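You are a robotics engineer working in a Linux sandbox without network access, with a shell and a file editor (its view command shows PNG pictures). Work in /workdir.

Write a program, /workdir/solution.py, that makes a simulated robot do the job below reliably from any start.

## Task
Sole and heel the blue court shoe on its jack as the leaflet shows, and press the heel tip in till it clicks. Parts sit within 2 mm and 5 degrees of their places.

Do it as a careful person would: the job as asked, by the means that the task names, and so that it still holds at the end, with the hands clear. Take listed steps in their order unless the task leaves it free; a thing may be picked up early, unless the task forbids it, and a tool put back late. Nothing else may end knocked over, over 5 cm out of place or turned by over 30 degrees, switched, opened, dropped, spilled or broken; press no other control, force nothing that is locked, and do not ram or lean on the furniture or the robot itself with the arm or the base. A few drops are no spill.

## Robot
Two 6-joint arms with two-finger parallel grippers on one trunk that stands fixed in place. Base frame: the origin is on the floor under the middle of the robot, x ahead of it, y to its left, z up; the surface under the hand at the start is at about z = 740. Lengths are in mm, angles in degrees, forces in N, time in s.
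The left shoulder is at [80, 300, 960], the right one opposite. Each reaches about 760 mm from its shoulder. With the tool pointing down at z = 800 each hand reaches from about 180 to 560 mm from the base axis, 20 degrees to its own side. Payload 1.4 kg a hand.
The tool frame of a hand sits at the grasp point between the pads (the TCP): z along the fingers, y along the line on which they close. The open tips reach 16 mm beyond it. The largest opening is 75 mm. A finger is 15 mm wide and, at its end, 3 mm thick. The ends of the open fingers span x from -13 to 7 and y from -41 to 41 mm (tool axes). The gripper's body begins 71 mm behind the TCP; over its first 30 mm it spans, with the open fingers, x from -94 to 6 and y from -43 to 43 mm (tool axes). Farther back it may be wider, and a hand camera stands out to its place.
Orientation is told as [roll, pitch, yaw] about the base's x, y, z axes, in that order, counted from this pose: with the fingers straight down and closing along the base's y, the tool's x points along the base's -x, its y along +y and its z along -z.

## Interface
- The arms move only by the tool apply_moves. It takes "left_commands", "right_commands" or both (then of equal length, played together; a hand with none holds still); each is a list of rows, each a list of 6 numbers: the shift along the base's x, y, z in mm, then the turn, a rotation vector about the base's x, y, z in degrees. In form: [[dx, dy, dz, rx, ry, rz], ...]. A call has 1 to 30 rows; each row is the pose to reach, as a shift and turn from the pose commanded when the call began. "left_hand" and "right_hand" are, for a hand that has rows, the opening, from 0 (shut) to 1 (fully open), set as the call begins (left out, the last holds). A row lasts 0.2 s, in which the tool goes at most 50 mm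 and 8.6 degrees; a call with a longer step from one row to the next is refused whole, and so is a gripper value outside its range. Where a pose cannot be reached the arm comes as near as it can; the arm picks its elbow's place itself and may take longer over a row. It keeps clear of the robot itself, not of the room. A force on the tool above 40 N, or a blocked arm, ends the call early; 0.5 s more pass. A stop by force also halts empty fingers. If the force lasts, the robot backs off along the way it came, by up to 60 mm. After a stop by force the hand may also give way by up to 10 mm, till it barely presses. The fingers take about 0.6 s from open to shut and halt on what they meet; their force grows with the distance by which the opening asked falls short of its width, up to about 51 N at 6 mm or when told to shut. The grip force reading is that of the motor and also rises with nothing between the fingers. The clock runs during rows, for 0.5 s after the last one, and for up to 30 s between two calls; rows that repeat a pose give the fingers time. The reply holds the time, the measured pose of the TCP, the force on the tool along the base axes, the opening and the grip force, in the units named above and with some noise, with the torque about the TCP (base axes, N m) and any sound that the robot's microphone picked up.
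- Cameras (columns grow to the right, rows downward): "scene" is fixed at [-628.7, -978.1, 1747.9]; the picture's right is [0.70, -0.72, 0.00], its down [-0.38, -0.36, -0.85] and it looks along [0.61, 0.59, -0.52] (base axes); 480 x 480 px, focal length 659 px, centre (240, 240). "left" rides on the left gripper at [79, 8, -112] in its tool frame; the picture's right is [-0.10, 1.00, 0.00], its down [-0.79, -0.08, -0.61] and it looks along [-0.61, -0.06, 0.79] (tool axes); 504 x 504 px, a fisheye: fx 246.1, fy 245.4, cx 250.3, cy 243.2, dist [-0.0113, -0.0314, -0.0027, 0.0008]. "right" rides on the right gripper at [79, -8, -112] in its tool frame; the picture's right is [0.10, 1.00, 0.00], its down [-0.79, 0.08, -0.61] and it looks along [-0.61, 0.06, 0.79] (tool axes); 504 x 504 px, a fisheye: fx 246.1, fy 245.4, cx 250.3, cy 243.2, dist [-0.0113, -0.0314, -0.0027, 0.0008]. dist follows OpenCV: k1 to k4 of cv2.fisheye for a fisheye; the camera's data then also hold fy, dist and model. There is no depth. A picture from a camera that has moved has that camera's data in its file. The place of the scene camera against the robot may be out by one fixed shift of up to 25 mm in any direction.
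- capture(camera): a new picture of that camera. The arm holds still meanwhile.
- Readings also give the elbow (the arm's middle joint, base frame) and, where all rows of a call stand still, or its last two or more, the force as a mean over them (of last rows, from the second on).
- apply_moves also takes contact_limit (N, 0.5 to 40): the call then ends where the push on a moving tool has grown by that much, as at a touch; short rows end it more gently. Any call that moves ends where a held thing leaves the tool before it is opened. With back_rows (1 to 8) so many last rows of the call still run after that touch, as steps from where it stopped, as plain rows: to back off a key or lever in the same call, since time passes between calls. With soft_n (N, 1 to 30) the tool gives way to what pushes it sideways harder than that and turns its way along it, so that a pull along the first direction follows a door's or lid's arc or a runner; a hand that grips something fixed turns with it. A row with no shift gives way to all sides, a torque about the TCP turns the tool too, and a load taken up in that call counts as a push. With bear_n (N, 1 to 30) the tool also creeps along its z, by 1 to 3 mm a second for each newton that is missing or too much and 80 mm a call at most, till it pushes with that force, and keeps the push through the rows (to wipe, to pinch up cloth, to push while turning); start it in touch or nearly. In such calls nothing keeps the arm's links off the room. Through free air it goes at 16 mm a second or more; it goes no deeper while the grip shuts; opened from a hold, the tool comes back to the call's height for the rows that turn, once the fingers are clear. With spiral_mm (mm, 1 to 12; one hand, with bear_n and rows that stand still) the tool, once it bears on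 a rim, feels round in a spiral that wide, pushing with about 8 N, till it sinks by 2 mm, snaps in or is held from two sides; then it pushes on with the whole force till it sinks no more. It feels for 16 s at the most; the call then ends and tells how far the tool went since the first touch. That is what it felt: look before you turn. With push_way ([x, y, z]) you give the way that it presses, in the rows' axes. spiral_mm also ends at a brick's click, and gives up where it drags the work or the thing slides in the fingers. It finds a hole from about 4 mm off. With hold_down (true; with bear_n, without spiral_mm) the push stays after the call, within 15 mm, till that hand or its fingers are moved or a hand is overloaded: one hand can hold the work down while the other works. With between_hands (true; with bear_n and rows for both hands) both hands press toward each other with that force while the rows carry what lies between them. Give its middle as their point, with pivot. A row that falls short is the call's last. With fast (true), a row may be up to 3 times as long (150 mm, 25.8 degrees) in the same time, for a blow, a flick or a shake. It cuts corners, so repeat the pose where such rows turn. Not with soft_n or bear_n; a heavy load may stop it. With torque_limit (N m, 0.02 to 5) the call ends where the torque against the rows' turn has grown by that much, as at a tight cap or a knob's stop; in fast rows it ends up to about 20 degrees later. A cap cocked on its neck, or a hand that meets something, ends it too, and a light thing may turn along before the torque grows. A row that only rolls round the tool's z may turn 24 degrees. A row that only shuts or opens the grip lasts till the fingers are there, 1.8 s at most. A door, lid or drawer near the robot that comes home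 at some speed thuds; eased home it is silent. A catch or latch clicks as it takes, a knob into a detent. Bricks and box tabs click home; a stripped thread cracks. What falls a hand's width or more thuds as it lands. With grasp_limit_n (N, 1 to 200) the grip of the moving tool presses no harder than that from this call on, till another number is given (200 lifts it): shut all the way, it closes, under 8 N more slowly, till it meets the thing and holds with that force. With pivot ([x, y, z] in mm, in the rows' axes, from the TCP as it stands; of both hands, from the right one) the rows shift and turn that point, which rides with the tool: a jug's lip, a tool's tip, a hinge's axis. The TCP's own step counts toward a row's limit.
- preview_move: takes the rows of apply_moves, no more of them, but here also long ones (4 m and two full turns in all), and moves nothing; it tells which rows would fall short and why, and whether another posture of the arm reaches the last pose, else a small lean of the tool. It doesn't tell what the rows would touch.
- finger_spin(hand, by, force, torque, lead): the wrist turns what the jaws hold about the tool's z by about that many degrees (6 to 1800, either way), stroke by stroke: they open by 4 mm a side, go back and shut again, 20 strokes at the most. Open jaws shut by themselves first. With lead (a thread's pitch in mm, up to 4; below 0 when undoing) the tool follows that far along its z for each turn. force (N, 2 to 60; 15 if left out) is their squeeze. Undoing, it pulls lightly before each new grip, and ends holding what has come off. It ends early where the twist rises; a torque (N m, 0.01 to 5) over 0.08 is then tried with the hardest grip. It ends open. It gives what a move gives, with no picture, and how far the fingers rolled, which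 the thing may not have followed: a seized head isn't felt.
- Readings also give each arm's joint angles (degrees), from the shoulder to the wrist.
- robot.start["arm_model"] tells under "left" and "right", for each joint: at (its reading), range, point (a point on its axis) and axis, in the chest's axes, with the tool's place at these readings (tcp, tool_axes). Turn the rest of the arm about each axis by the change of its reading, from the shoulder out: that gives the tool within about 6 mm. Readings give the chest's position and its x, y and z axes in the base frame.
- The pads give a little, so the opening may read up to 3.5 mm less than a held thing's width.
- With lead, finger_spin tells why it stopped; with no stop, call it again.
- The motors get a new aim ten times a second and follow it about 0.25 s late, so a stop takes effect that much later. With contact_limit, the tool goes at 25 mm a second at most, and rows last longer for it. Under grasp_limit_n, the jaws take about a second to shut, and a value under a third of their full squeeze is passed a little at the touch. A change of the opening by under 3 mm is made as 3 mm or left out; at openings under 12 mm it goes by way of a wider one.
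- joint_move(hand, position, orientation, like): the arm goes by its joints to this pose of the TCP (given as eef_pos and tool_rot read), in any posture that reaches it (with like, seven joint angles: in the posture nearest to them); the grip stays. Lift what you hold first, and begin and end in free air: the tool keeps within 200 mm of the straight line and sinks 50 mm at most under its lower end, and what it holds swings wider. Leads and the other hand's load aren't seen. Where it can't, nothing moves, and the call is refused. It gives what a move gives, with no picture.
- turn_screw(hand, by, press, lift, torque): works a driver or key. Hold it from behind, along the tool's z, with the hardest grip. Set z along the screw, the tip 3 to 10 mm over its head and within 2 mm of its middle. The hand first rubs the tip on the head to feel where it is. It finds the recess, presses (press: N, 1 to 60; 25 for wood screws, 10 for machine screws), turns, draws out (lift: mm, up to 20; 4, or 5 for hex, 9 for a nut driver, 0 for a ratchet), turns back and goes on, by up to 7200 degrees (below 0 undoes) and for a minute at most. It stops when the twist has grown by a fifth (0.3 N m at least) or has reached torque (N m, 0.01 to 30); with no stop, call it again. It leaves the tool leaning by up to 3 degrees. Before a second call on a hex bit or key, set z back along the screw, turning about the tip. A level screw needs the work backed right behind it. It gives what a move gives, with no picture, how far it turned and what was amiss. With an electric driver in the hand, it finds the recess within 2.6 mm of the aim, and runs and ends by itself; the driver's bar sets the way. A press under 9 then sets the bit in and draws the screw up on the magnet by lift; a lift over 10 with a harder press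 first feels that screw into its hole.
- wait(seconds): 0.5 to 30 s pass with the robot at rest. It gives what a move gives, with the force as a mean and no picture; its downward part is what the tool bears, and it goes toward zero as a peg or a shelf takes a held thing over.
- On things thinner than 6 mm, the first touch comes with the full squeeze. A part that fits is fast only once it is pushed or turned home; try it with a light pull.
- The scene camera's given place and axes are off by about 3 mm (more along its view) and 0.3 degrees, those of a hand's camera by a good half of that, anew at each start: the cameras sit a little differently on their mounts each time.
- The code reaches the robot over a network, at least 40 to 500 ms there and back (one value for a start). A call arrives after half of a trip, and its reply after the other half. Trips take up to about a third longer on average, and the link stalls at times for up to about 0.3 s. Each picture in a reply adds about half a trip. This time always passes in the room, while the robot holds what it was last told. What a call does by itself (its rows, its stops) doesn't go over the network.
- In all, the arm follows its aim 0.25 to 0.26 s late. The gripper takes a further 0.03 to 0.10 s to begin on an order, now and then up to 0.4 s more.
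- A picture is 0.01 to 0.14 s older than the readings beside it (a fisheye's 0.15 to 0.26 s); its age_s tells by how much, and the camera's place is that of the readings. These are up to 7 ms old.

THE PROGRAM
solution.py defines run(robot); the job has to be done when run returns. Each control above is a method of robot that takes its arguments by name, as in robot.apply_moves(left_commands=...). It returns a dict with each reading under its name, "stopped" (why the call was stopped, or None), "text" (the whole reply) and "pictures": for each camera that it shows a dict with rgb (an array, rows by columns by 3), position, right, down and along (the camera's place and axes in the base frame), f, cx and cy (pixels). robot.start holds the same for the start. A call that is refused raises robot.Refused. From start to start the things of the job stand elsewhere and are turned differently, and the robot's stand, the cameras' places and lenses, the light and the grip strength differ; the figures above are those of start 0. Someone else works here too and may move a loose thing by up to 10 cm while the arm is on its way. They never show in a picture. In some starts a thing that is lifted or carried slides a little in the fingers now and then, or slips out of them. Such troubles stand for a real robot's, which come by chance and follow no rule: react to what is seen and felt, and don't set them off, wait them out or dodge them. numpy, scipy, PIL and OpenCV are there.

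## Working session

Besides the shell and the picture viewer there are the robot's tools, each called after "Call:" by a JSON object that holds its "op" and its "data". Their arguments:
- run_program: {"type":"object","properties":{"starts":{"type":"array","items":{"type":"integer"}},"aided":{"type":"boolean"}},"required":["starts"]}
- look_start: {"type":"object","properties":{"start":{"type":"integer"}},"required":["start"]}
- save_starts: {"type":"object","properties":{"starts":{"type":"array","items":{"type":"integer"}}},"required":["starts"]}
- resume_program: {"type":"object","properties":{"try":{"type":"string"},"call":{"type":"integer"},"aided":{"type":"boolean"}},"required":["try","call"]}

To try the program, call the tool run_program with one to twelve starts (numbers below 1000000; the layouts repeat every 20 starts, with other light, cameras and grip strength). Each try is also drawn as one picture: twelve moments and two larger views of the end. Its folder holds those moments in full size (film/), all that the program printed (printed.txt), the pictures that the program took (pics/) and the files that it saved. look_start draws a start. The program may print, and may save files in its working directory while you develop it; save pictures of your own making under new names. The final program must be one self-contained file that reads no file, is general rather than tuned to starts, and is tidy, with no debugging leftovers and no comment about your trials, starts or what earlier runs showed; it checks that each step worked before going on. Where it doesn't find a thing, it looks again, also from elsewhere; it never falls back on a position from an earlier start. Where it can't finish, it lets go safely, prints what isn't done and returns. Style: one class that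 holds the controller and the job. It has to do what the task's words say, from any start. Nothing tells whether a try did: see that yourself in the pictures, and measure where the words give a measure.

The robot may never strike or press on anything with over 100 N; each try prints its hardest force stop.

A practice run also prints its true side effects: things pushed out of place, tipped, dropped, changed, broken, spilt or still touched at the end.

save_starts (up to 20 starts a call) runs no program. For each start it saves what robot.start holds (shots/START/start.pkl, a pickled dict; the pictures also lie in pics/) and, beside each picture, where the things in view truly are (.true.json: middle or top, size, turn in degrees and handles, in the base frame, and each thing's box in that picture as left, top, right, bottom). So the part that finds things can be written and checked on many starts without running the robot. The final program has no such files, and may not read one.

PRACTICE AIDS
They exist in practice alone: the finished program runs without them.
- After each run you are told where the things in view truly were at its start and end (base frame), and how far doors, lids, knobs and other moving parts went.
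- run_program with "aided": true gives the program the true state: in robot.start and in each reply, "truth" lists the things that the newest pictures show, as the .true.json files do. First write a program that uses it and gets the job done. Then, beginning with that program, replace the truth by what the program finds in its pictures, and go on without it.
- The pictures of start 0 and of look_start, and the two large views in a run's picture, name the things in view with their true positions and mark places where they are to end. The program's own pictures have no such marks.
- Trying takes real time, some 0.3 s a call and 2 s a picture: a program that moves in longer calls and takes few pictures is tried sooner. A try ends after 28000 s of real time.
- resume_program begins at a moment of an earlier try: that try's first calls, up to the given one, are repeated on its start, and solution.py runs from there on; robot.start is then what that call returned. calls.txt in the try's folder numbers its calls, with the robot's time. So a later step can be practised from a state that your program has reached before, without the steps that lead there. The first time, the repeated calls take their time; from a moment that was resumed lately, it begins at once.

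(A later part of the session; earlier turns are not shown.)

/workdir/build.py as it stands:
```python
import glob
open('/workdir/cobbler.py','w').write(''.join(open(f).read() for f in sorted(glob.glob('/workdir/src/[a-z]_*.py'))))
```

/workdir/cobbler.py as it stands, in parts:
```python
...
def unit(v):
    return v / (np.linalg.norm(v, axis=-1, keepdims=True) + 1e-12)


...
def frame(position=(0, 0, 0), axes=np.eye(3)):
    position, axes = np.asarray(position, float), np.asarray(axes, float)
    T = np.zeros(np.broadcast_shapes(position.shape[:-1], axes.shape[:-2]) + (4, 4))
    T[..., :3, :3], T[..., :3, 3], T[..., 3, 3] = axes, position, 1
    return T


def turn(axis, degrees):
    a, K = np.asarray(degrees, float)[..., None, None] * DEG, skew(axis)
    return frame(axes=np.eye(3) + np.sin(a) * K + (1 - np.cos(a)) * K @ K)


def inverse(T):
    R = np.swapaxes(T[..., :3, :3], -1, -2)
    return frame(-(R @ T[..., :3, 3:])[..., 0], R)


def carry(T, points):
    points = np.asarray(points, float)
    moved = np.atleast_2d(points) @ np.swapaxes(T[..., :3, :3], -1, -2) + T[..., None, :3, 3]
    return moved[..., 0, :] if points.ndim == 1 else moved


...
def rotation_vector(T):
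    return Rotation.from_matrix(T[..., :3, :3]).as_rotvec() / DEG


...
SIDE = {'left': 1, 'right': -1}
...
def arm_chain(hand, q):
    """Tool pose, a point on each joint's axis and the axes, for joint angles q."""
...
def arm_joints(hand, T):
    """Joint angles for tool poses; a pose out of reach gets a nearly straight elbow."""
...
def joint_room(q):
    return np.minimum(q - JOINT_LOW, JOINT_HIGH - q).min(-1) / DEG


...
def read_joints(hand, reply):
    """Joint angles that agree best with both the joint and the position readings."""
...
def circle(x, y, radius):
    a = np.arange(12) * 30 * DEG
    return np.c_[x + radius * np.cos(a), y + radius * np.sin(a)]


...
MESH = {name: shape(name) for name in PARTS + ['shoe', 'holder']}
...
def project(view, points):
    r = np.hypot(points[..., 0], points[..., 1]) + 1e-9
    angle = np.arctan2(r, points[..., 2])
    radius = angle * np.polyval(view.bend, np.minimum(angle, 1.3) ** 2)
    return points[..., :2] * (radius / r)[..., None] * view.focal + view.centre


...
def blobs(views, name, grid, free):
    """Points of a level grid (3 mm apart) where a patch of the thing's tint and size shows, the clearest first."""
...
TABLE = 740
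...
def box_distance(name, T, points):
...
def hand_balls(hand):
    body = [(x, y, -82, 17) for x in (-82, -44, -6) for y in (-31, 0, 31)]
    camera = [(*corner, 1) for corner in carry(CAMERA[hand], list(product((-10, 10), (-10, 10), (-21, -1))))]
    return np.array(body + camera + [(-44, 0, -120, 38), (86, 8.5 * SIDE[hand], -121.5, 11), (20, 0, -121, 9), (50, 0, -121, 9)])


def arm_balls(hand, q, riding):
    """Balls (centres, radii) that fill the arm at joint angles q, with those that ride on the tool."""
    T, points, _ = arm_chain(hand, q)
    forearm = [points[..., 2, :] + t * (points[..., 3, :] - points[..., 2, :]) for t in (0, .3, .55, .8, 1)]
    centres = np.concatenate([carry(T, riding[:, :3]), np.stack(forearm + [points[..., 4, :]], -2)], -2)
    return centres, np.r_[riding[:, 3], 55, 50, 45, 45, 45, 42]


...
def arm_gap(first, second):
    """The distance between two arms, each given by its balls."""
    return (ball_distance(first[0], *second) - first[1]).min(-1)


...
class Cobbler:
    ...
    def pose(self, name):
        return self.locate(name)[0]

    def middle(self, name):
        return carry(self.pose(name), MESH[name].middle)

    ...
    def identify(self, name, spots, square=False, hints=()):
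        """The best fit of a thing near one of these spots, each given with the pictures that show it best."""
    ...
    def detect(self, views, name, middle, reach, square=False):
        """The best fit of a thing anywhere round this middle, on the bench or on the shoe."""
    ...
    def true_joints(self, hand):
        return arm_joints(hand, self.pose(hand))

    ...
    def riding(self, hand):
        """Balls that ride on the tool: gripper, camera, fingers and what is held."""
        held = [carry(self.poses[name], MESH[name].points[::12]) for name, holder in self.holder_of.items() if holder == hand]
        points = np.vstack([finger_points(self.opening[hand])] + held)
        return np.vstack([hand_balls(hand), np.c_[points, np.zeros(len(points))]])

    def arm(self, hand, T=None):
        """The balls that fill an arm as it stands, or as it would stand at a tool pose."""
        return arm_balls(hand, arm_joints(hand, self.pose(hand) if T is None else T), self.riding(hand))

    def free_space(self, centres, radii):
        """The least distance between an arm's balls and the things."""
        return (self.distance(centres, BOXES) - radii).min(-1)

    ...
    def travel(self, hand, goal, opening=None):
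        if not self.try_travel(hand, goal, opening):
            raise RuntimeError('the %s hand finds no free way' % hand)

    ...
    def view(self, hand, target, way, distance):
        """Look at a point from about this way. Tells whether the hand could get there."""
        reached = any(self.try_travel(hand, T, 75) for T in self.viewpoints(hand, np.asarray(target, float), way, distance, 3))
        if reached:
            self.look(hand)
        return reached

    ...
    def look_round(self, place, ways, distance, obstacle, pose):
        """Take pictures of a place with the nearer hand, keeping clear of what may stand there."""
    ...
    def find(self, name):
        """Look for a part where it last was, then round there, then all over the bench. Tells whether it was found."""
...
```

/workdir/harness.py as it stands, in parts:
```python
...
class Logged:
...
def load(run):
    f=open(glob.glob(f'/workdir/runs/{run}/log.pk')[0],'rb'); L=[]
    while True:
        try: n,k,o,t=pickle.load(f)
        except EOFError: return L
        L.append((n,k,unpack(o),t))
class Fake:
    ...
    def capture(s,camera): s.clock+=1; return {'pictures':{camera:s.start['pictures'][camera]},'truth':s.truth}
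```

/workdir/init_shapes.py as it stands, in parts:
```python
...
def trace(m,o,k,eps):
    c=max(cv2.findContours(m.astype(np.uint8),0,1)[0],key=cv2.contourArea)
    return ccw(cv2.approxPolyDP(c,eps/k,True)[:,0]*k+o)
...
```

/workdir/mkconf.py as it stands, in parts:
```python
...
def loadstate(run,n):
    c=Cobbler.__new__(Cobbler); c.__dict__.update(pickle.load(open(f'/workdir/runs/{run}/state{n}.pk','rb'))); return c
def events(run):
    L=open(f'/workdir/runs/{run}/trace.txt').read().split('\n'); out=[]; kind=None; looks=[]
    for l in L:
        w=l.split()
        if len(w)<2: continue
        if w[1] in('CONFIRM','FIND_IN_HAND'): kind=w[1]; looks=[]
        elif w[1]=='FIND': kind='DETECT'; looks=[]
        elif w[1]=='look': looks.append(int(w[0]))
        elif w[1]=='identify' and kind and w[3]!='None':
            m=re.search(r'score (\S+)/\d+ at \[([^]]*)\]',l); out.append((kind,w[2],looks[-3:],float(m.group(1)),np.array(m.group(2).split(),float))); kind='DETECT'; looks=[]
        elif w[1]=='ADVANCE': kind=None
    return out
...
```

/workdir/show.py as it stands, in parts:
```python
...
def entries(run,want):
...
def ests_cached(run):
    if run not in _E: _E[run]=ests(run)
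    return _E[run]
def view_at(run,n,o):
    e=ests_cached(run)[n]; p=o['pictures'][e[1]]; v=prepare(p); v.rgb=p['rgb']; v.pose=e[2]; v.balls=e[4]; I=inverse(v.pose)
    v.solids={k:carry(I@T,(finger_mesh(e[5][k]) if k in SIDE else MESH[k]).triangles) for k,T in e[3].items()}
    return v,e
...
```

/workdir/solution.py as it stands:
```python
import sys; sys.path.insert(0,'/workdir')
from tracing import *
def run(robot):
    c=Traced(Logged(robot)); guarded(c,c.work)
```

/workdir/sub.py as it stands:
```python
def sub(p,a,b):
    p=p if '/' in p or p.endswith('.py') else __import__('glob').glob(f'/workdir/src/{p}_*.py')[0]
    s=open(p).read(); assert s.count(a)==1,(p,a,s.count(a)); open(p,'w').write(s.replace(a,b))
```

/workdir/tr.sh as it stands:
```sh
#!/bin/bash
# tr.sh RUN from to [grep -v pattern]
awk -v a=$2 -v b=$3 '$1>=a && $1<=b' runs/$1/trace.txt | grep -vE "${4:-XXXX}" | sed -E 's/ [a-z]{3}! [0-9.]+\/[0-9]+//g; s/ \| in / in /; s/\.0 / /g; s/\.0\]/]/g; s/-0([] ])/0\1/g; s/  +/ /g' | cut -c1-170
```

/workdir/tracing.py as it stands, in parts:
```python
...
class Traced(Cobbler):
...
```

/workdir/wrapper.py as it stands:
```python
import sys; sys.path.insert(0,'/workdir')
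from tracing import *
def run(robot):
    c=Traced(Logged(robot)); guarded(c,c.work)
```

View /workdir/v/a.png

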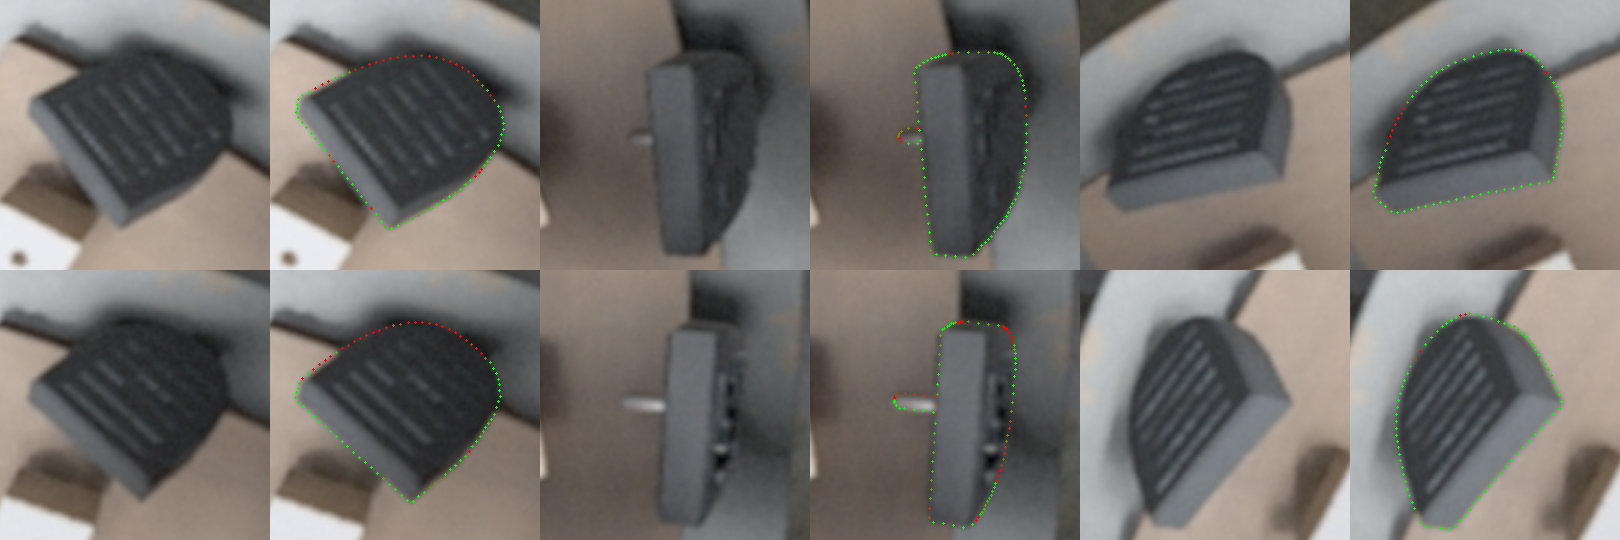

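```bash
cd /workdir; cat > /tmp/e4.py <<'E'
import sys; sys.path.insert(0,'/workdir')
from sub import sub
sub('e_c','''        fit = hand and self.identify(name, [(middle, self.views[::-1][:4])], hints=[guess])
        if not fit or fit.score < .57:
            return False
''','''        fit = hand and self.recognise(name, guess, self.views[::-1][:4])
        if not fit:
            return False
''')
sub('e_c','''    def confirm(self, name, guess):''','''    def recognise(self, name, guess, views):
        """The fit of a part near this guess, tried again while it is doubtful; None if it stays poor."""
        spot = carry(guess, MESH[name].middle)
        for _ in range(4):
            fit = self.identify(name, [(spot, views)], hints=[guess])
            guess = fit.pose
            if not .33 < fit.score < .6:
                break
        return fit if fit.score > .5 else None

    def confirm(self, name, guess):''')
sub('e_c','''        fit = self.identify(name, [(self.middle(name), self.views)], hints=[self.pose(name)])
        if fit.score > .57:
''','''        fit = self.recognise(name, self.pose(name), self.views)
        if fit:
''')
sub('e_c','''            for place in places:
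                self.views = []
                seen = self.look_round(place, ways, 220, 'anything', frame([shoe[0, 3] - 90, shoe[1, 3], TABLE + 30]))
                fit = seen and self.detect(self.views, name, place, (125, 125))
                if fit and fit.score > .44 and self.confirm(name, fit.pose):
                    return True
        return False
''','''            blanks = []
            for place in places:
                self.views = []
                self.look_round(place, ways, 220, 'anything', frame([shoe[0, 3] - 90, shoe[1, 3], TABLE + 30]))
                for views in [self.views] * 2 * bool(self.views):
                    fit = self.detect(views, name, place, (125, 125), blanks=blanks)
                    if not fit or fit.score < .4:
                        break
                    if self.confirm(name, fit.pose):
                        return True
                    blanks.append(carry(fit.pose, MESH[name].middle))
        return False
''')
sub('e_a','''    def detect(self, views, name, middle, reach, square=False):
        """The best fit of a thing anywhere round this middle, on the bench or on the shoe."""''','''    def detect(self, views, name, middle, reach, square=False, blanks=()):
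        """The best fit of a thing anywhere round this middle, on the bench or on the shoe, but not at the blanks."""''')
sub('e_a','''        return self.identify(name, blobs(views, name, grid, free), square)''','''        spots = [spot for spot in blobs(views, name, grid, free) if all(np.linalg.norm(spot[0] - blank) > 25 for blank in blanks)]
        return self.identify(name, spots[:4], square)''')
sub('c','''    order = np.argsort(-score[peaks])[:4]
''','''    order = np.argsort(-score[peaks])[:8]
''')
E
python3 /tmp/e4.py; python3 build.py; ./tr.sh 019_start72 348 385; cat /tmp/q2.py
```

```text
348 travel r [422 -319 782] miss [0 2 4] 0.4s
349 look r | | T [416 -281 748] t34 h-177
350 travel r [414 -242 813] miss [1 -2 2] 0.4s
351 look r | | T [416 -281 748] t34 h-177
352 travel r [441 -246 790] miss [-2 -1 -3] 0.0s
353 look r | | T [416 -281 748] t34 h-177
353 identify tip score 0.59/306 at [415 -285 753] t35 h-177 1.7s
354 look r tip 0.60/82 | at [414 -285 753] t36 h-177 | T [416 -281 748] t34 h-177
354 ADVANCE tip
354 PICK tip right way [-0.54 0.00 -0.84] close [-0.00 -1.00 0.00] at [-9 0 50] width 34.9
355 travel r [425 -284 810] miss [-1 4 4] 0.0s
356 look r tip 0.58/64 | at [414 -285 753] t36 h-177 | T [416 -281 748] t34 h-177
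357 glide r [-1.7 -0.6 0.2]
358 look r tip 0.73/72 | at [419 -285 752] t48 h-178 | T [416 -281 748] t34 h-177
359 fingers r 45.9 -> 46.1 0.2
360 glide r [-0.2 -0.7 2.9]
361 look r tip 0.65/72 | at [418 -284 752] t48 h-177 | T [416 -281 748] t34 h-177
362 REPLY ['the right forearm leant on something, up to 6 N']
362 glide r [0.9 -1.1 1.9]
363 glide r [-1.6 -0.6 0.2]
364 look r tip 0.53/76 | at [418 -284 752] t48 h-177 | T [416 -281 748] t34 h-177
365 fingers r 0 -> 31.9 55.9
366 slide r [0 0 35] miss [-1.2 0.2 -2.5] F [0 0 -1]
367 look r tip 0.61/63 in [1.3 -0.2 0.6] [0 1 0] | T [414 -281 780] t35 h-176
367 ADVANCE tip
367 FIT tip holder
368 travel r [293 -177 819] miss [1 -2 0] 0.0s
369 look r tip 0.57/62 in [1.2 -0.2 0.5] [0 1 0] | T [295 -175 796] t13 h123
370 glide r [-1.5 -0.3 0.1]
371 travel l [401 -120 891] miss [0 4 3] 0.5s
372 look l tip 0.83/34 in [-0.6 0.9 2.7] [3 13 -2] | T [293 -173 786] t13 h123
373 look r tip 0.74/64 in [-1.3 -0.3 3.5] [3 16 1] | T [293 -173 786] t13 h123
374 REPLY ['right hand out of reach, approached as far as the arm can: row 3 (row 3: the arm would mee']
374 slide r [5.9 -4.8 -6.9] miss [-3.9 3.3 3.2] F [-1 0 0]
375 look l tip 0.85/34 in [-1.3 -0.3 3.7] [3 16 1] | T [293 -172 782] t8 h123
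376 look r tip 0.87/63 in [-1.1 -0.2 2.8] [3 17 1] | T [293 -172 782] t8 h123
376 THREAD tip
377 REPLY ['right hand out of reach, approached as far as the arm can: row 1 (row 1: the arm would mee']
377 MISHAP the right hand does not get there
377 RETREAT
378 REPLY ['right hand out of reach, approached as far as the arm can: row 1 (row 1: the arm would mee']
378 slide r [0 0 45] miss [-0.3 -0.3 -45.7] F [-1 1 1]
378 FIND_IN_HAND tip
379 travel l [416 -106 877] miss [-4 -3 5] 0.0s
380 look l tip 0.88/29 in [-1.2 -0.2 3.6] [3 17 1] | T [293 -172 782] t8 h123
381 look r tip 0.53/65 in [-1.2 -0.1 3.4] [3 17 1] | T [293 -172 782] t8 h123
381 identify tip score 0.60/156 at [289 -176 787] t171 h-62 1.0s
382 look l tip 0.63/53 in [1.7 -0.6 8.1] [-161 3 74] | T [293 -172 782] t8 h123
383 look r tip 0.53/100 in [1.3 0.3 7.8] [-162 4 73] | T [293 -172 782] t8 h123
383 ADVANCE tip
384 travel l [340 300 970] miss [7 -1 -1] 0.5s
385 anchor r [-0.2 0.2 0] False 1.8s
import sys; sys.path.insert(0,'/workdir')
from replay import *
f=open(f'/workdir/runs/{sys.argv[1]}/log.pk','rb'); L=[]
while True:
    try: L.append(pickle.load(f))
    except EOFError: break
for i in map(int,sys.argv[2:]):
    n,k,o,t=L[i]; print(i,n,{a:(np.array(b).round(1) if 'commands' in a else b) for a,b in k.items()}); print(o['text'])
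```

```bash
cd /workdir; python3 /tmp/q2.py 019_start72 362 374 | cut -c1-260; cat > /tmp/a1.py <<'E'
import sys; sys.path.insert(0,'/workdir')
from mkconf import *
run=sys.argv[1]; ns=[int(x) for x in sys.argv[2:]]; O=entries(run,ns)
st=sorted(int(x[5:-3]) for x in os.listdir(f'/workdir/runs/{run}') if x.startswith('state'))
for n in ns:
    c=loadstate(run,max(s for s in st if s<=n)); o=O[n]
    for h in SIDE:
        c.q[h]=read_joints(h,o); c.opening[h]=o[h+'_opening']
    for h in SIDE:
        T,p,_=arm_chain(h,c.true_joints(h)); print(n,h,'q',np.round(c.q[h]/DEG),'pts',np.round(p[1:5]).tolist(),'tcp',np.round(T[:3,3]))
        b=c.arm(h); print('   free',{k:int((box_distance(k,T_,b[0][-6:])-b[1][-6:]).min()) for k,T_ in c.fixtures.items()})
    print('gap',arm_gap(c.arm('left'),c.arm('right')))
E
python3 /tmp/a1.py 019_start72 362 374; ls runs/019_start72 | grep -v state; grep -h "leant" runs/*/trace.txt | wc -l; grep "leant" runs/*/trace.txt
```

```text
362 apply_moves {'right_commands': array([[  8.7,  -0.5,  11.6,   1. ,  -1.8,   0.4],
       [  8.7,  -0.5,  11.6,   1. ,  -1.8,   0.4],
       [ -1.6,   0.4,  -4.5,   0.1,   0.6,   0.2],
       [ -1.7,   0.6,  -6.1,   0.1,   0.6,   0.3],
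       [ -1.7,   0.8,  -7.7,   0. ,   0.6,   0.3],
       [ -1.8,   1. ,  -9.3,  -0. ,   0.6,   0.3],
       [ -1.9,   1.2, -10.9,  -0.1,   0.6,   0.3],
       [ -1.9,   1.2, -10.9,  -0.1,   0.6,   0.3],
       [ -1.9,   1.2, -10.9,  -0.1,   0.6,   0.3]])}
clock: 643.3
left_eef_pos: [340.2, 304.2, 971.0]
left_tool_rot: [2.4, -19.5, -1.2]
left_wrist_force: [0.4, 0.7, -0.1]
left_mean force: [0.33, 0.1, 0.05]
left_ft_torque: [0.02, 0.04, 0.02]
left_opening: 74.9
left_finger_force: 0.1
left_joint angles: [0.5, -6.7, 0.0, 112.8, 54.4, 92.2, -0.7]
left_elbow: [49.2, 299.9, 1221.8]
right_eef_pos: [433.4, -279.1, 760.6]
right_tool_rot: [1.2, 13.9, 1.3]
right_wrist_force: [-1.1, 0.3, 0.1]
right_mean force: [-1.67, -0.1, 1.21]
right_ft_torque: [0.03, 0.02, 0.02]
right_opening: 46.1
right_finger_force: 0.0
right_joint angles: [2.4, 59.5, 0.0, 70.3, 64.0, 88.6, 1.1]
right_elbow: [306.9, -289.2, 1093.9]
right joints allow a turn about the tool's z of: [120.0, -120.0]
the right forearm leant on something, up to 6 N
chest position: [-0.0, -0.1, 960.0]
chest axes: [[1.0, 0.0, 0.0], [0.0, 1.0, 0.0], [0.0, 0.0, 1.0]]
374 apply_moves {'right_commands': array([[ 3.5,  0.3, -0.7,  3.1,  2.2, -0.4],
       [ 7.7,  0.6, -0.6,  6.3,  4.1, -0.6],
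       [12.2, -2.9, -3.2, 12. ,  8.2, -1.5],
       [12.2, -2.9, -3.2, 12. ,  8.2, -1.5]])}
clock: 670.8
left_eef_pos: [405.1, -118.6, 896.4]
left_tool_rot: [-29.8, -43.6, -62.9]
left_wrist_force: [-2.4, 1.8, -0.4]
left_ft_torque: [0.04, 0.02, 0.0]
left_opening: 74.9
left_finger_force: 0.0
left_joint angles: [39.6, 48.5, 0.0, 64.2, 38.0, 46.1, -23.5]
left_elbow: [228.0, 160.8, 1135.0]
right_eef_pos: [292.7, -168.5, 804.7]
right_tool_rot: [1.2, -23.5, -60.7]
right_wrist_force: [-0.6, 0.3, -0.4]
right_ft_torque: [-0.01, -0.02, 0.01]
right_opening: 31.9
right_finger_force: 55.8
right_joint angles: [35.1, 13.0, 0.0, 132.8, 35.5, 113.5, 95.8]
right_elbow: [125.1, -253.8, 1217.0]
right hand out of reach, approached as far as the arm can: row 3 (row 3: the arm would meet the other arm; short by 9.0 mm and 9.0 degrees)
right joints allow a turn about the tool's z of: [20.0, 0.0]
chest position: [-0.0, -0.1, 960.0]
chest axes: [[1.0, 0.0, 0.0], [0.0, 1.0, 0.0], [0.0, 0.0, 1.0]]
362 left q [ -1.  -7. 113.  54.  -2.   1.] pts [[80.0, 300.0, 960.0], [48.0, 300.0, 1222.0], [300.0, 299.0, 1211.0], [324.0, 299.0, 1141.0]] tcp [338. 300. 970.]
   free {'bench': 320, 'trunk': 146, 'leaflet': 312, 'rest': 306, 'board': 482}
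362 right q [ 2. 59. 70. 64. -1.  1.] pts [[80.0, -299.0, 960.0], [310.0, -288.0, 1088.0], [539.0, -277.0, 981.0], [518.0, -278.0, 910.0]] tcp [ 431. -284.  762.]
   free {'bench': 128, 'trunk': 142, 'leaflet': 19, 'rest': 379, 'board': 141}
gap 473.574306743864
374 left q [-40.  49.  64.  38.  44.  24.] pts [[75.0, 287.0, 960.0], [228.0, 161.0, 1135.0], [419.0, 2.0, 1092.0], [447.0, -20.0, 1027.0]] tcp [ 400. -118.  893.]
   free {'bench': 245, 'trunk': 99, 'leaflet': 144, 'rest': 236, 'board': 230}
374 right q [ 35.  13. 133.  36.  24.  96.] pts [[76.0, -289.0, 960.0], [129.0, -252.0, 1216.0], [282.0, -146.0, 1046.0], [279.0, -148.0, 972.0]] tcp [ 293. -179.  804.]
   free {'bench': 190, 'trunk': 90, 'leaflet': 258, 'rest': 270, 'board': 175}
gap 31.4584784081106
calls.txt
est.pk
film
film.png
log.pk
pics
printed.txt
solution.py
trace.txt
1
runs/019_start72/trace.txt:362   REPLY ['the right forearm leant on something, up to 6 N']
```

```bash
cd /workdir; cat > /tmp/a2.py <<'E'
import sys; sys.path.insert(0,'/workdir')
from mkconf import *
run='019_start72'; O=entries(run,[0,349,351,361]); c=loadstate(run,354)
print({k:np.round(T[:3,3]) for k,T in c.fixtures.items()},c.pose('shoe')[:3,3])
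for t in O[0]['truth']: print(t['name'],t.get('centre'),t.get('size'),t.get('yaw'),t.get('tilt'))
ims=[cv2.resize(O[0]['pictures']['scene']['rgb'][120:400,140:420],(700,700),interpolation=cv2.INTER_CUBIC), cv2.resize(O[0]['pictures']['right']['rgb'],(700,700))]
cv2.imwrite('v/a.png',np.hstack(ims)[...,::-1])
E
python3 /tmp/a2.py | cut -c1-200
```

```text
{'bench': array([372.,  22., 740.]), 'trunk': array([0., 0., 0.]), 'leaflet': array([493.,  19., 740.]), 'rest': array([368., 180., 748.]), 'board': array([ 367., -125.,  748.])} [464.    15.36 843.84
steel shank [408.0, 238.0, 779.0] [131.0, 25.0, 39.0] -180.0 0
leather sole [368.0, 159.0, 782.0] [237.0, 84.0, 44.0] -180.0 0
cork filler [301.0, -84.0, 759.0] [69.0, 58.0, 2.0] -177.0 0
rubber tread [431.0, -78.0, 760.0] [73.0, 59.0, 4.0] -177.0 0
block heel [447.0, -165.0, 764.0] [56.0, 56.0, 32.0] -177.0 0
heel plate [373.0, -169.0, 759.0] [35.0, 36.0, 3.0] -177.0 0
heel tip [416.0, -281.0, 748.0] [35.0, 35.0, 20.0] 3.0 34
white strap [385.0, -305.0, 744.0] None None None
black strap [385.0, -364.0, 743.0] None None None
white strap end [473.0, -304.0, 746.0] [12.0, 12.0, 26.0] -90.0 90
white strap end [297.0, -304.0, 746.0] [12.0, 12.0, 26.0] -90.0 90
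black strap end [496.0, -364.0, 746.0] [12.0, 12.0, 26.0] -90.0 90
sole rest [368.0, 184.0, 770.0] [240.0, 140.0, 60.0] -180.0 0
black strap end [274.0, -364.0, 746.0] [12.0, 12.0, 26.0] -90.0 90
tagged party shoe [340.0, 450.0, 760.0] [167.0, 60.0, 40.0] -2.0 0
cork sandal sole [385.0, -469.0, 760.0] [246.0, 90.0, 24.0] 0.0 0
```

View /workdir/v/a.png

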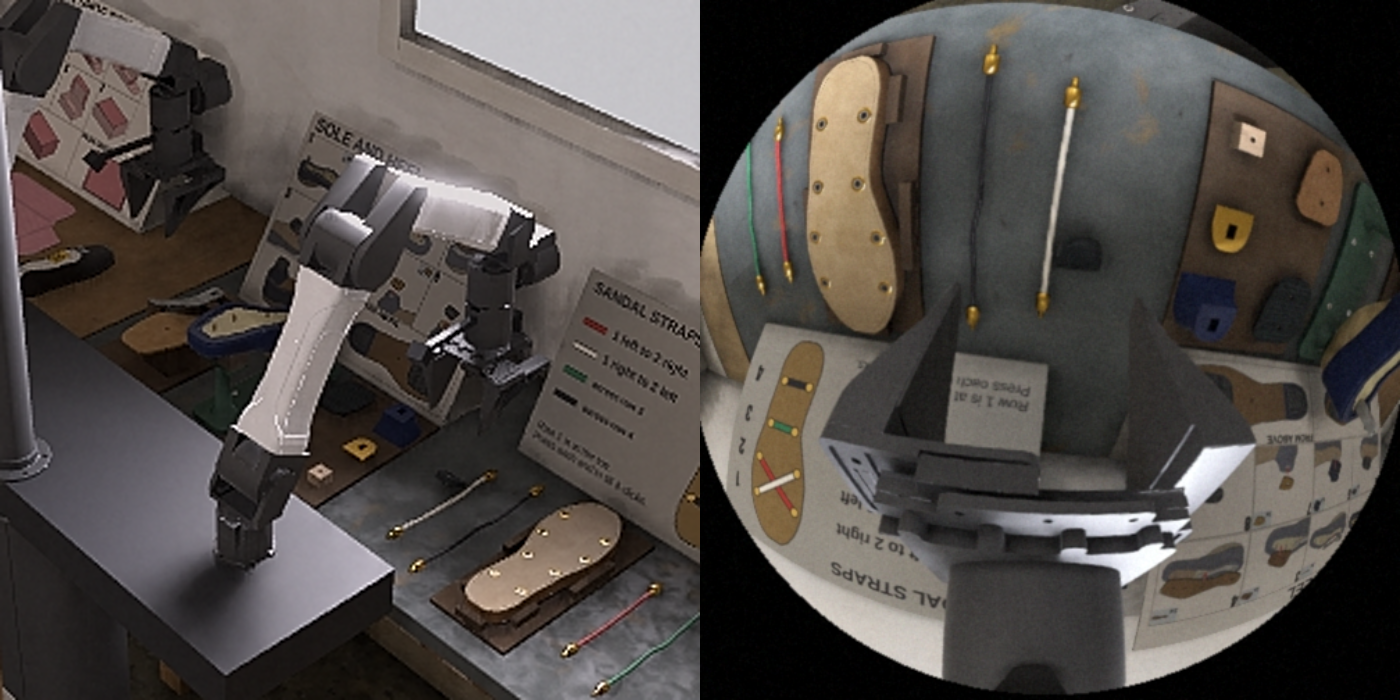

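```bash
cd /workdir; cat > /tmp/a3.py <<'E'
import sys; sys.path.insert(0,'/workdir')
from mkconf import *
ims=[]
def balls(h,q):
    return arm_balls(h,q,hand_balls(h))
for run,box in (('019_start72',(215,150,130)),('019_start66',None),('019_start79',None)):
    o=entries(run,[0])[0]; p=o['pictures']['scene']; R_=np.array([p['right'],p['down'],p['along']]); z=6
    def pr(x): y=(np.atleast_2d(x)-p['position'])@R_.T; return y[:,:2]/y[:,2:]*p['f']+[p['cx'],p['cy']], p['f']/y[:,2]
    for h in SIDE:
        q=read_joints(h,o); T,pts,ax=arm_chain(h,q); c0=pr(pts[3]*.7+pts[2]*.3-[0,0,70])[0][0]; x0,y0=(c0-65).astype(int)
        im=cv2.warpAffine(p['rgb'],np.float32([[4,0,-4*x0+1.5],[0,4,-4*y0+1.5]]),(520,520),flags=cv2.INTER_CUBIC); im=(255*(im/255.)**.5).astype(np.uint8)
        c,r=balls(h,q); u,s=pr(c)
        for a,b,rr in zip(u,s,r):
            if rr>20: cv2.circle(im,tuple(((a-[x0,y0])*4).astype(int)),int(rr*b*4),(255,0,0),1)
        for a in pr(np.r_[pts,[T[:3,3]]])[0]: cv2.circle(im,tuple(((a-[x0,y0])*4).astype(int)),2,(0,255,0),-1)
        ims.append(im)
cv2.imwrite('v/a.png',np.vstack([np.hstack(ims[0::2]),np.hstack(ims[1::2])])[...,::-1])
E
python3 /tmp/a3.py
```

```text
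(no output)
```

View /workdir/v/a.png

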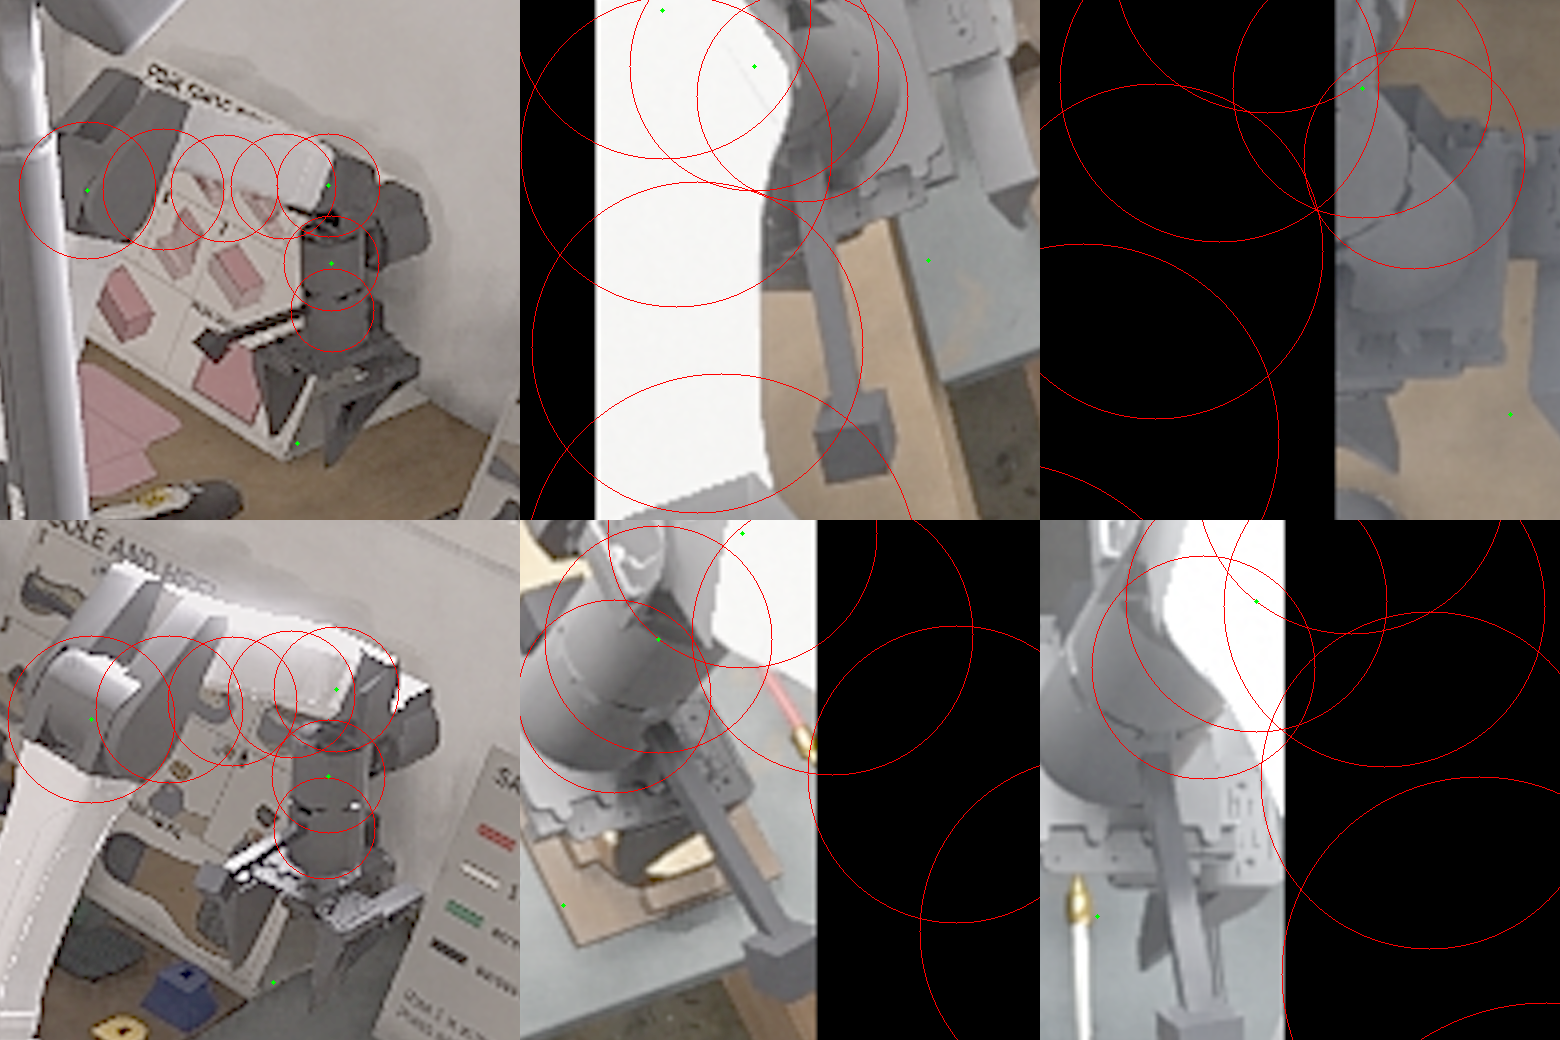

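```bash
cd /workdir; cat > exp_arm.py <<'E'
import sys; sys.path.insert(0,'/workdir')
from tracing import *
def run(robot):
    c=Traced(Logged(robot)); r=c.robot; rng=np.random.default_rng(5); out=[]; t0=time.time()
    start={h:arm_chain(h,c.q[h])[0] for h in SIDE}
    def rand(h):
        while True:
            T=frame([rng.uniform(250,560),SIDE[h]*rng.uniform(-120,160)+y0,rng.uniform(790,1020)])@turn(Z,rng.uniform(-120,120))@turn(Y,rng.uniform(-70,35))@turn(X,rng.uniform(-35,35))@DOWN
            if joint_room(arm_joints(h,T))>8: return T
    while len(out)<260 and time.time()-t0<700:
        y0=rng.uniform(-150,150); T={h:rand(h) for h in SIDE}
        B={h:c.arm(h,T[h]) for h in SIDE}; g=arm_gap(B['left'],B['right'])
        if not 65<g<80: continue
        d=np.linalg.norm(B['left'][0][:,None]-B['right'][0],axis=2)-B['left'][1][:,None]-B['right'][1]; i,j=np.unravel_index(d.argmin(),d.shape); u=unit(B['left'][0][i]-B['right'][0][j])
        P={}
        for h in SIDE:
            q0,q1=c.q[h],arm_joints(h,T[h]); mid=q1.copy(); mid[0]=SIDE[h]*10*DEG
            P[h]=np.array([arm_chain(h,q)[0] for q in ((q0+mid)/2,mid,(mid+q1)/2)]+[frame(-SIDE[h]*u*1.6*k)@T[h] for k in range(27)])
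        if min(joint_room(arm_joints(h,P[h])).min() for h in SIDE)<3: continue
        try: o=r.preview_move(**{h+'_commands':np.c_[P[h][:,:3,3]-start[h][:3,3],rotation_vector(P[h]@inverse(start[h]))].tolist() for h in SIDE})
        except r.Refused as e: print('refused',str(e)[:100]); out.append(None); continue
        out.append((P,o['text']))
        if len(out)<3: print(o['text'][:600])
    pickle.dump(out,open('previews.pk','wb')); print(len(out),time.time()-t0)
    del c.fixtures['anything']; c.fixtures['leaflet']=frame([700,0,TABLE]); c.fixtures['anything']=frame([430,0,880])
    c.travel('right',frame([380,-170,960])@DOWN); r.capture(camera='scene')
    for way,tg,d in (((0,-1,0),(400,-170,1120),300),((.3,-1,-.2),(420,-170,1120),250),((-.2,-1,.3),(400,-170,1120),280)):
        print(c.view('left',tg,way,d))
E
cp exp_arm.py solution.py
```

```text
(no output)
```

Call:
{"op": "run_program", "data": {"starts": [0], "aided": true}}

```text
start 0: the program ran to its end; ended at 37 s after 267 calls; force stops 0; side effects: none; picture: runs/020_start0/film.png
truly, at the start (base frame, mm): steel shank middle [457.0, 172.0, 779.0], turned 178.0 degrees; leather sole middle [415.0, 94.0, 782.0], turned 178.0 degrees; cork filler middle [347.0, -144.0, 759.0], turned -177.0 degrees; rubber tread middle [477.0, -137.0, 760.0], turned -177.0 degrees; block heel middle [493.0, -225.0, 764.0], turned -177.0 degrees; heel plate middle [419.0, -228.0, 759.0], turned -177.0 degrees; heel tip middle [321.0, -311.0, 750.0], turned -155.0 degrees; white strap end middle [347.0, -354.0, 746.0], turned -90.0 degrees; white strap middle [435.0, -355.0, 744.0]; tagged party shoe middle [390.0, 400.0, 760.0], turned -2.0 degrees; parts board middle [417.0, -180.0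, 752.0], turned -87.0 degrees; black strap middle [435.0, -414.0, 743.0]; black strap end middle [324.0, -414.0, 746.0], turned -90.0 degrees; white strap end middle [523.0, -354.0, 746.0], turned -90.0 degrees; sole rest middle [416.0, 120.0, 770.0], turned 178.0 degrees; black strap end middle [546.0, -414.0, 746.0], turned -90.0 degrees
truly, at the end (base frame, mm): steel shank middle [457.0, 172.0, 779.0], turned 178.0 degrees; leather sole middle [415.0, 94.0, 782.0], turned 178.0 degrees; cork filler middle [347.0, -144.0, 759.0], turned -177.0 degrees; rubber tread middle [477.0, -137.0, 760.0], turned -177.0 degrees; block heel middle [493.0, -225.0, 764.0], turned -177.0 degrees; heel plate middle [419.0, -228.0, 759.0], turned -177.0 degrees; heel tip middle [321.0, -311.0, 750.0], turned -155.0 degrees; unsoled court shoe middle [425.0, -29.0, 830.0], turned -180.0 degrees; parts board middle [417.0, -180.0, 752.0], turned -87.0 degrees; white strap end middle [347.0, -354.0, 746.0], turned -90.0 degrees; white strap middle [435.0, -355.0, 744.0]; white strap end middle [523.0, -354.0, 746.0], turned -90.0 degrees; leaflet middle [646.0, -30.0, 873.0], turned -90.0 degrees; black strap end middle [324.0, -414.0, 746.0], turned -90.0 degrees; black strap middle [435.0, -414.0, 743.0]; sole rest middle [416.0, 120.0, 770.0], turned 178.0 degrees
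truly, parts that move: pink shoe box right lid wing turns from 90 (shut) to 0 (open) degrees: 0 at the start, 0 to 0 on the way, 0 at the end; pink shoe box right back ear turns from 90 (shut) to 0 (open) degrees: 0 at the start, 0 to 0 on the way, 0 at the end; pink shoe box right inner wall turns from 90 (shut) to 0 (open) degrees: 0 at the start, 0 to 0 on the way, 0 at the end
every row is in reach
every row is in reach
260 153.23871755599976
True
False
True
```

```bash
cd /workdir; cp wrapper.py solution.py; python3 - <<'E'
import pickle,collections,re
D=pickle.load(open('runs/020_start0/previews.pk','rb'))
print(collections.Counter(re.sub(r'[\d.]+','#',d[1])[:90] for d in D if d).most_common(12))
for d in [d for d in D if d and 'other arm' in d[1]][:3]: print(d[1][:700],'\n--')
E
cat > /tmp/a4.py <<'E'
import sys; sys.path.insert(0,'/workdir')
from mkconf import *
run='020_start0'; E=ests_cached(run); ims=[]
O=entries(run,list(E))
for n in E:
    v,e=view_at(run,n,O[n]); im=cv2.resize((255*(v.rgb/255.)**.6).astype(np.uint8),None,fx=2,fy=2,interpolation=cv2.INTER_CUBIC)
    q=arm_joints('right',e[3]['right']); T,pts,ax=arm_chain('right',q); I=inverse(v.pose)
    c,r=arm_balls('right',q,hand_balls('right'))
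    for a,rr in zip(carry(I,c),r):
        if rr>20:
            u=unit(np.cross(a,Y)); w=unit(np.cross(a,u)); t=np.linspace(0,6.3,40)[:,None]; cv2.polylines(im,[(2*project(v,a+rr*(u*np.cos(t)+w*np.sin(t)))).astype(np.int32)],False,(255,0,0))
    for a in project(v,carry(I,np.r_[pts,[T[:3,3]]])): cv2.circle(im,tuple((2*a).astype(int)),3,(0,255,0),-1)
    ims.append(im[:700,120:900])
cv2.imwrite('v/a.png',np.hstack(ims)[...,::-1])
E
python3 /tmp/a4.py
```

```text
[('every row is in reach', 252), ('left hand would fall short: row #, #, #, #, #, #, #, #, #, #, #, #, #, #, #, #, #, #, #, #', 2), ('left hand would fall short: row #, # (row #: the arm would meet the other arm; short by # ', 2), ('right hand would fall short: row #, #, #, #, #, #, #, #, #, #, #, #, #, #, #, #, #, #, #, ', 1), ('right hand would fall short: row #, #, #, #, #, #, #, #, #, #, # (row #: the arm would mee', 1), ("left hand would fall short: row # (row #: the arm would meet the robot's body; short by # ", 1), ('left hand would fall short: row #, #, #, #, #, #, #, #, #, #, #, #, # (row #: the arm woul', 1)]
left hand would fall short: row 4, 5 (row 4: the arm would meet the other arm; short by 7.0 mm and 1.0 degrees; no clear posture reaches the last pose from here; it does with the tool turned by [-6.0, 1.0, -14.0] degrees about the base axes) 
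--
left hand would fall short: row 4, 5 (row 4: the arm would meet the other arm; short by 35.0 mm and 4.0 degrees; no clear posture reaches the last pose from here; it does with the tool turned by [-5.0, 1.0, -14.0] degrees about the base axes)
right hand would fall short: row 4 (row 4: the arm would meet the other arm; short by 5.0 mm and 1.0 degrees; another posture of the arm reaches the last pose) 
--
```

View /workdir/v/a.png

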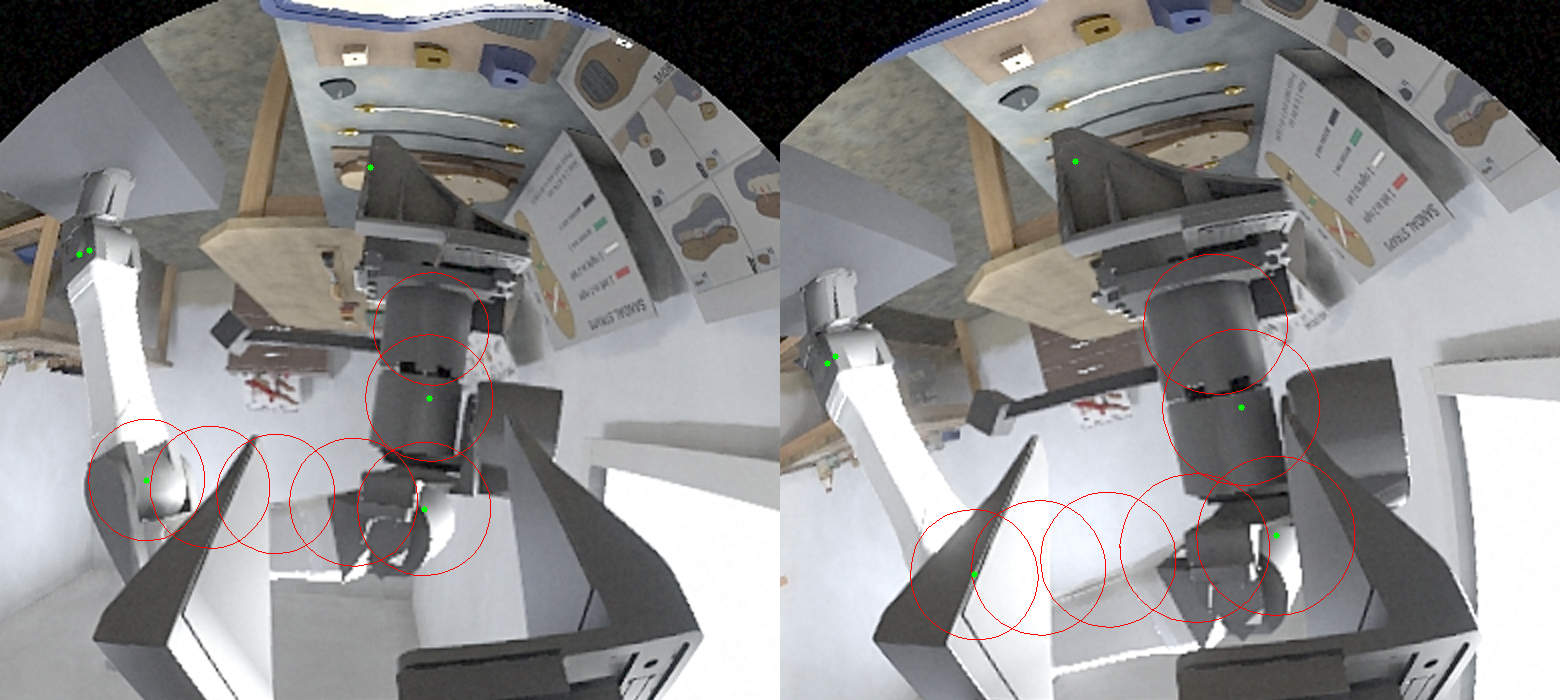

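```bash
cd /workdir; cat > /tmp/e5.py <<'E'
import sys; sys.path.insert(0,'/workdir')
from sub import sub
sub('d_a','''    T, points, _ = arm_chain(hand, q)
    forearm = [points[..., 2, :] + t * (points[..., 3, :] - points[..., 2, :]) for t in (0, .3, .55, .8, 1)]
    centres = np.concatenate([carry(T, riding[:, :3]), np.stack(forearm + [points[..., 4, :]], -2)], -2)
    return centres, np.r_[riding[:, 3], 55, 50, 45, 45, 45, 42]
''','''    T, points, axes = arm_chain(hand, q)
    (elbow, wrist, knuckle), (across, _, inward) = np.moveaxis(points, -2, 0)[2:5], np.moveaxis(axes, -2, 0)[2:5]
    hump = elbow + 55 * np.cross(unit(wrist - elbow), across)
    forearm = [hump + t * (wrist - hump) for t in (.05, .3, .55, .8, 1)]
    motor = [knuckle + t * (wrist - knuckle) - 58 * inward for t in (.05, .5)]
    centres = np.concatenate([carry(T, riding[:, :3]), np.stack([elbow, *forearm, knuckle, *motor], -2)], -2)
    return centres, np.r_[riding[:, 3], 50, 48, 42, 42, 44, 45, 40, 42, 42]
''')
E
python3 /tmp/e5.py; python3 build.py; cat > /tmp/a5.py <<'E'
import sys; sys.path.insert(0,'/workdir')
from mkconf import *
for run in sorted(os.listdir('runs')):
    if not run.startswith(('018','019')): continue
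    ns=[int(l.split()[0]) for l in open(f'runs/{run}/trace.txt') if 'the arm would mee' in l or 'leant' in l]
    if not ns: continue
    O=entries(run,ns); st=sorted(int(x[5:-3]) for x in os.listdir(f'/workdir/runs/{run}') if x.startswith('state'))
    for n in ns[:8]:
        c=loadstate(run,max(s for s in st if s<=n)); o=O[n]; c.holder_of={}
        for h in SIDE: c.q[h]=read_joints(h,o); c.opening[h]=o[h+'_opening']
        A,B=(arm_balls(h,c.q[h],c.riding(h)) for h in SIDE)
        d=np.linalg.norm(A[0][:,None]-B[0],axis=2)-A[1][:,None]-B[1]; i,j=np.unravel_index(d.argmin(),d.shape); N=len(d)
        nm=lambda i: i if i<21 else 'finger' if i<N-9 else ['elbow','f0','f1','f2','f3','wrist','knuckle','m0','m1'][i-N+9]
        t=[l for l in o['text'].split('\n') if 'reach' in l or 'leant' in l][0]
        print(run,n,'gap read %.0f'%d.min(),nm(i),nm(j),'true %.0f'%arm_gap(c.arm('left'),c.arm('right')),'free',[int(c.free_space(*(x[...,-9:,:] if x.ndim>1 else x[-9:] for x in c.arm(h)))) for h in SIDE],t[:5],t[t.find('would'):][:60])
E
python3 /tmp/a5.py
```

```text
019_start72 362 gap read 484 finger elbow true 479 free [151, -35] the r N
019_start72 374 gap read 13 finger m0 true 10 free [103, 81] right would meet the other arm; short by 9.0 mm and 9.0 degrees)
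019_start72 377 gap read 13 finger m0 true 10 free [103, 81] right would meet the other arm; short by 7.0 mm and 6.0 degrees)
019_start72 378 gap read 13 finger m0 true 10 free [103, 81] right would meet the other arm; short by 13.0 mm and 1.0 degrees)
019_start76 272 gap read 11 2 m0 true 16 free [143, 105] right would meet the other arm; short by 5.0 mm and 0.0 degrees)
019_start76 275 gap read 11 2 m0 true 16 free [143, 105] right would meet the other arm; short by 6.0 mm and 1.0 degrees)
019_start76 278 gap read 11 2 m0 true 16 free [143, 105] right would meet the other arm; short by 9.0 mm and 0.0 degrees)
019_start79 315 gap read 18 finger m0 true 15 free [112, 93] right would meet the other arm; short by 5.0 mm and 2.0 degrees)
019_start79 318 gap read 17 finger m0 true 15 free [112, 93] right would meet the other arm; short by 13.0 mm and 3.0 degrees)
019_start79 320 gap read 4 finger m0 true 1 free [90, 105] left  would meet the other arm; short by 10.0 mm and 6.0 degrees)
019_start79 340 gap read 16 finger m0 true 15 free [69, 109] right would meet the other arm; short by 4.0 mm and 0.0 degrees)
```

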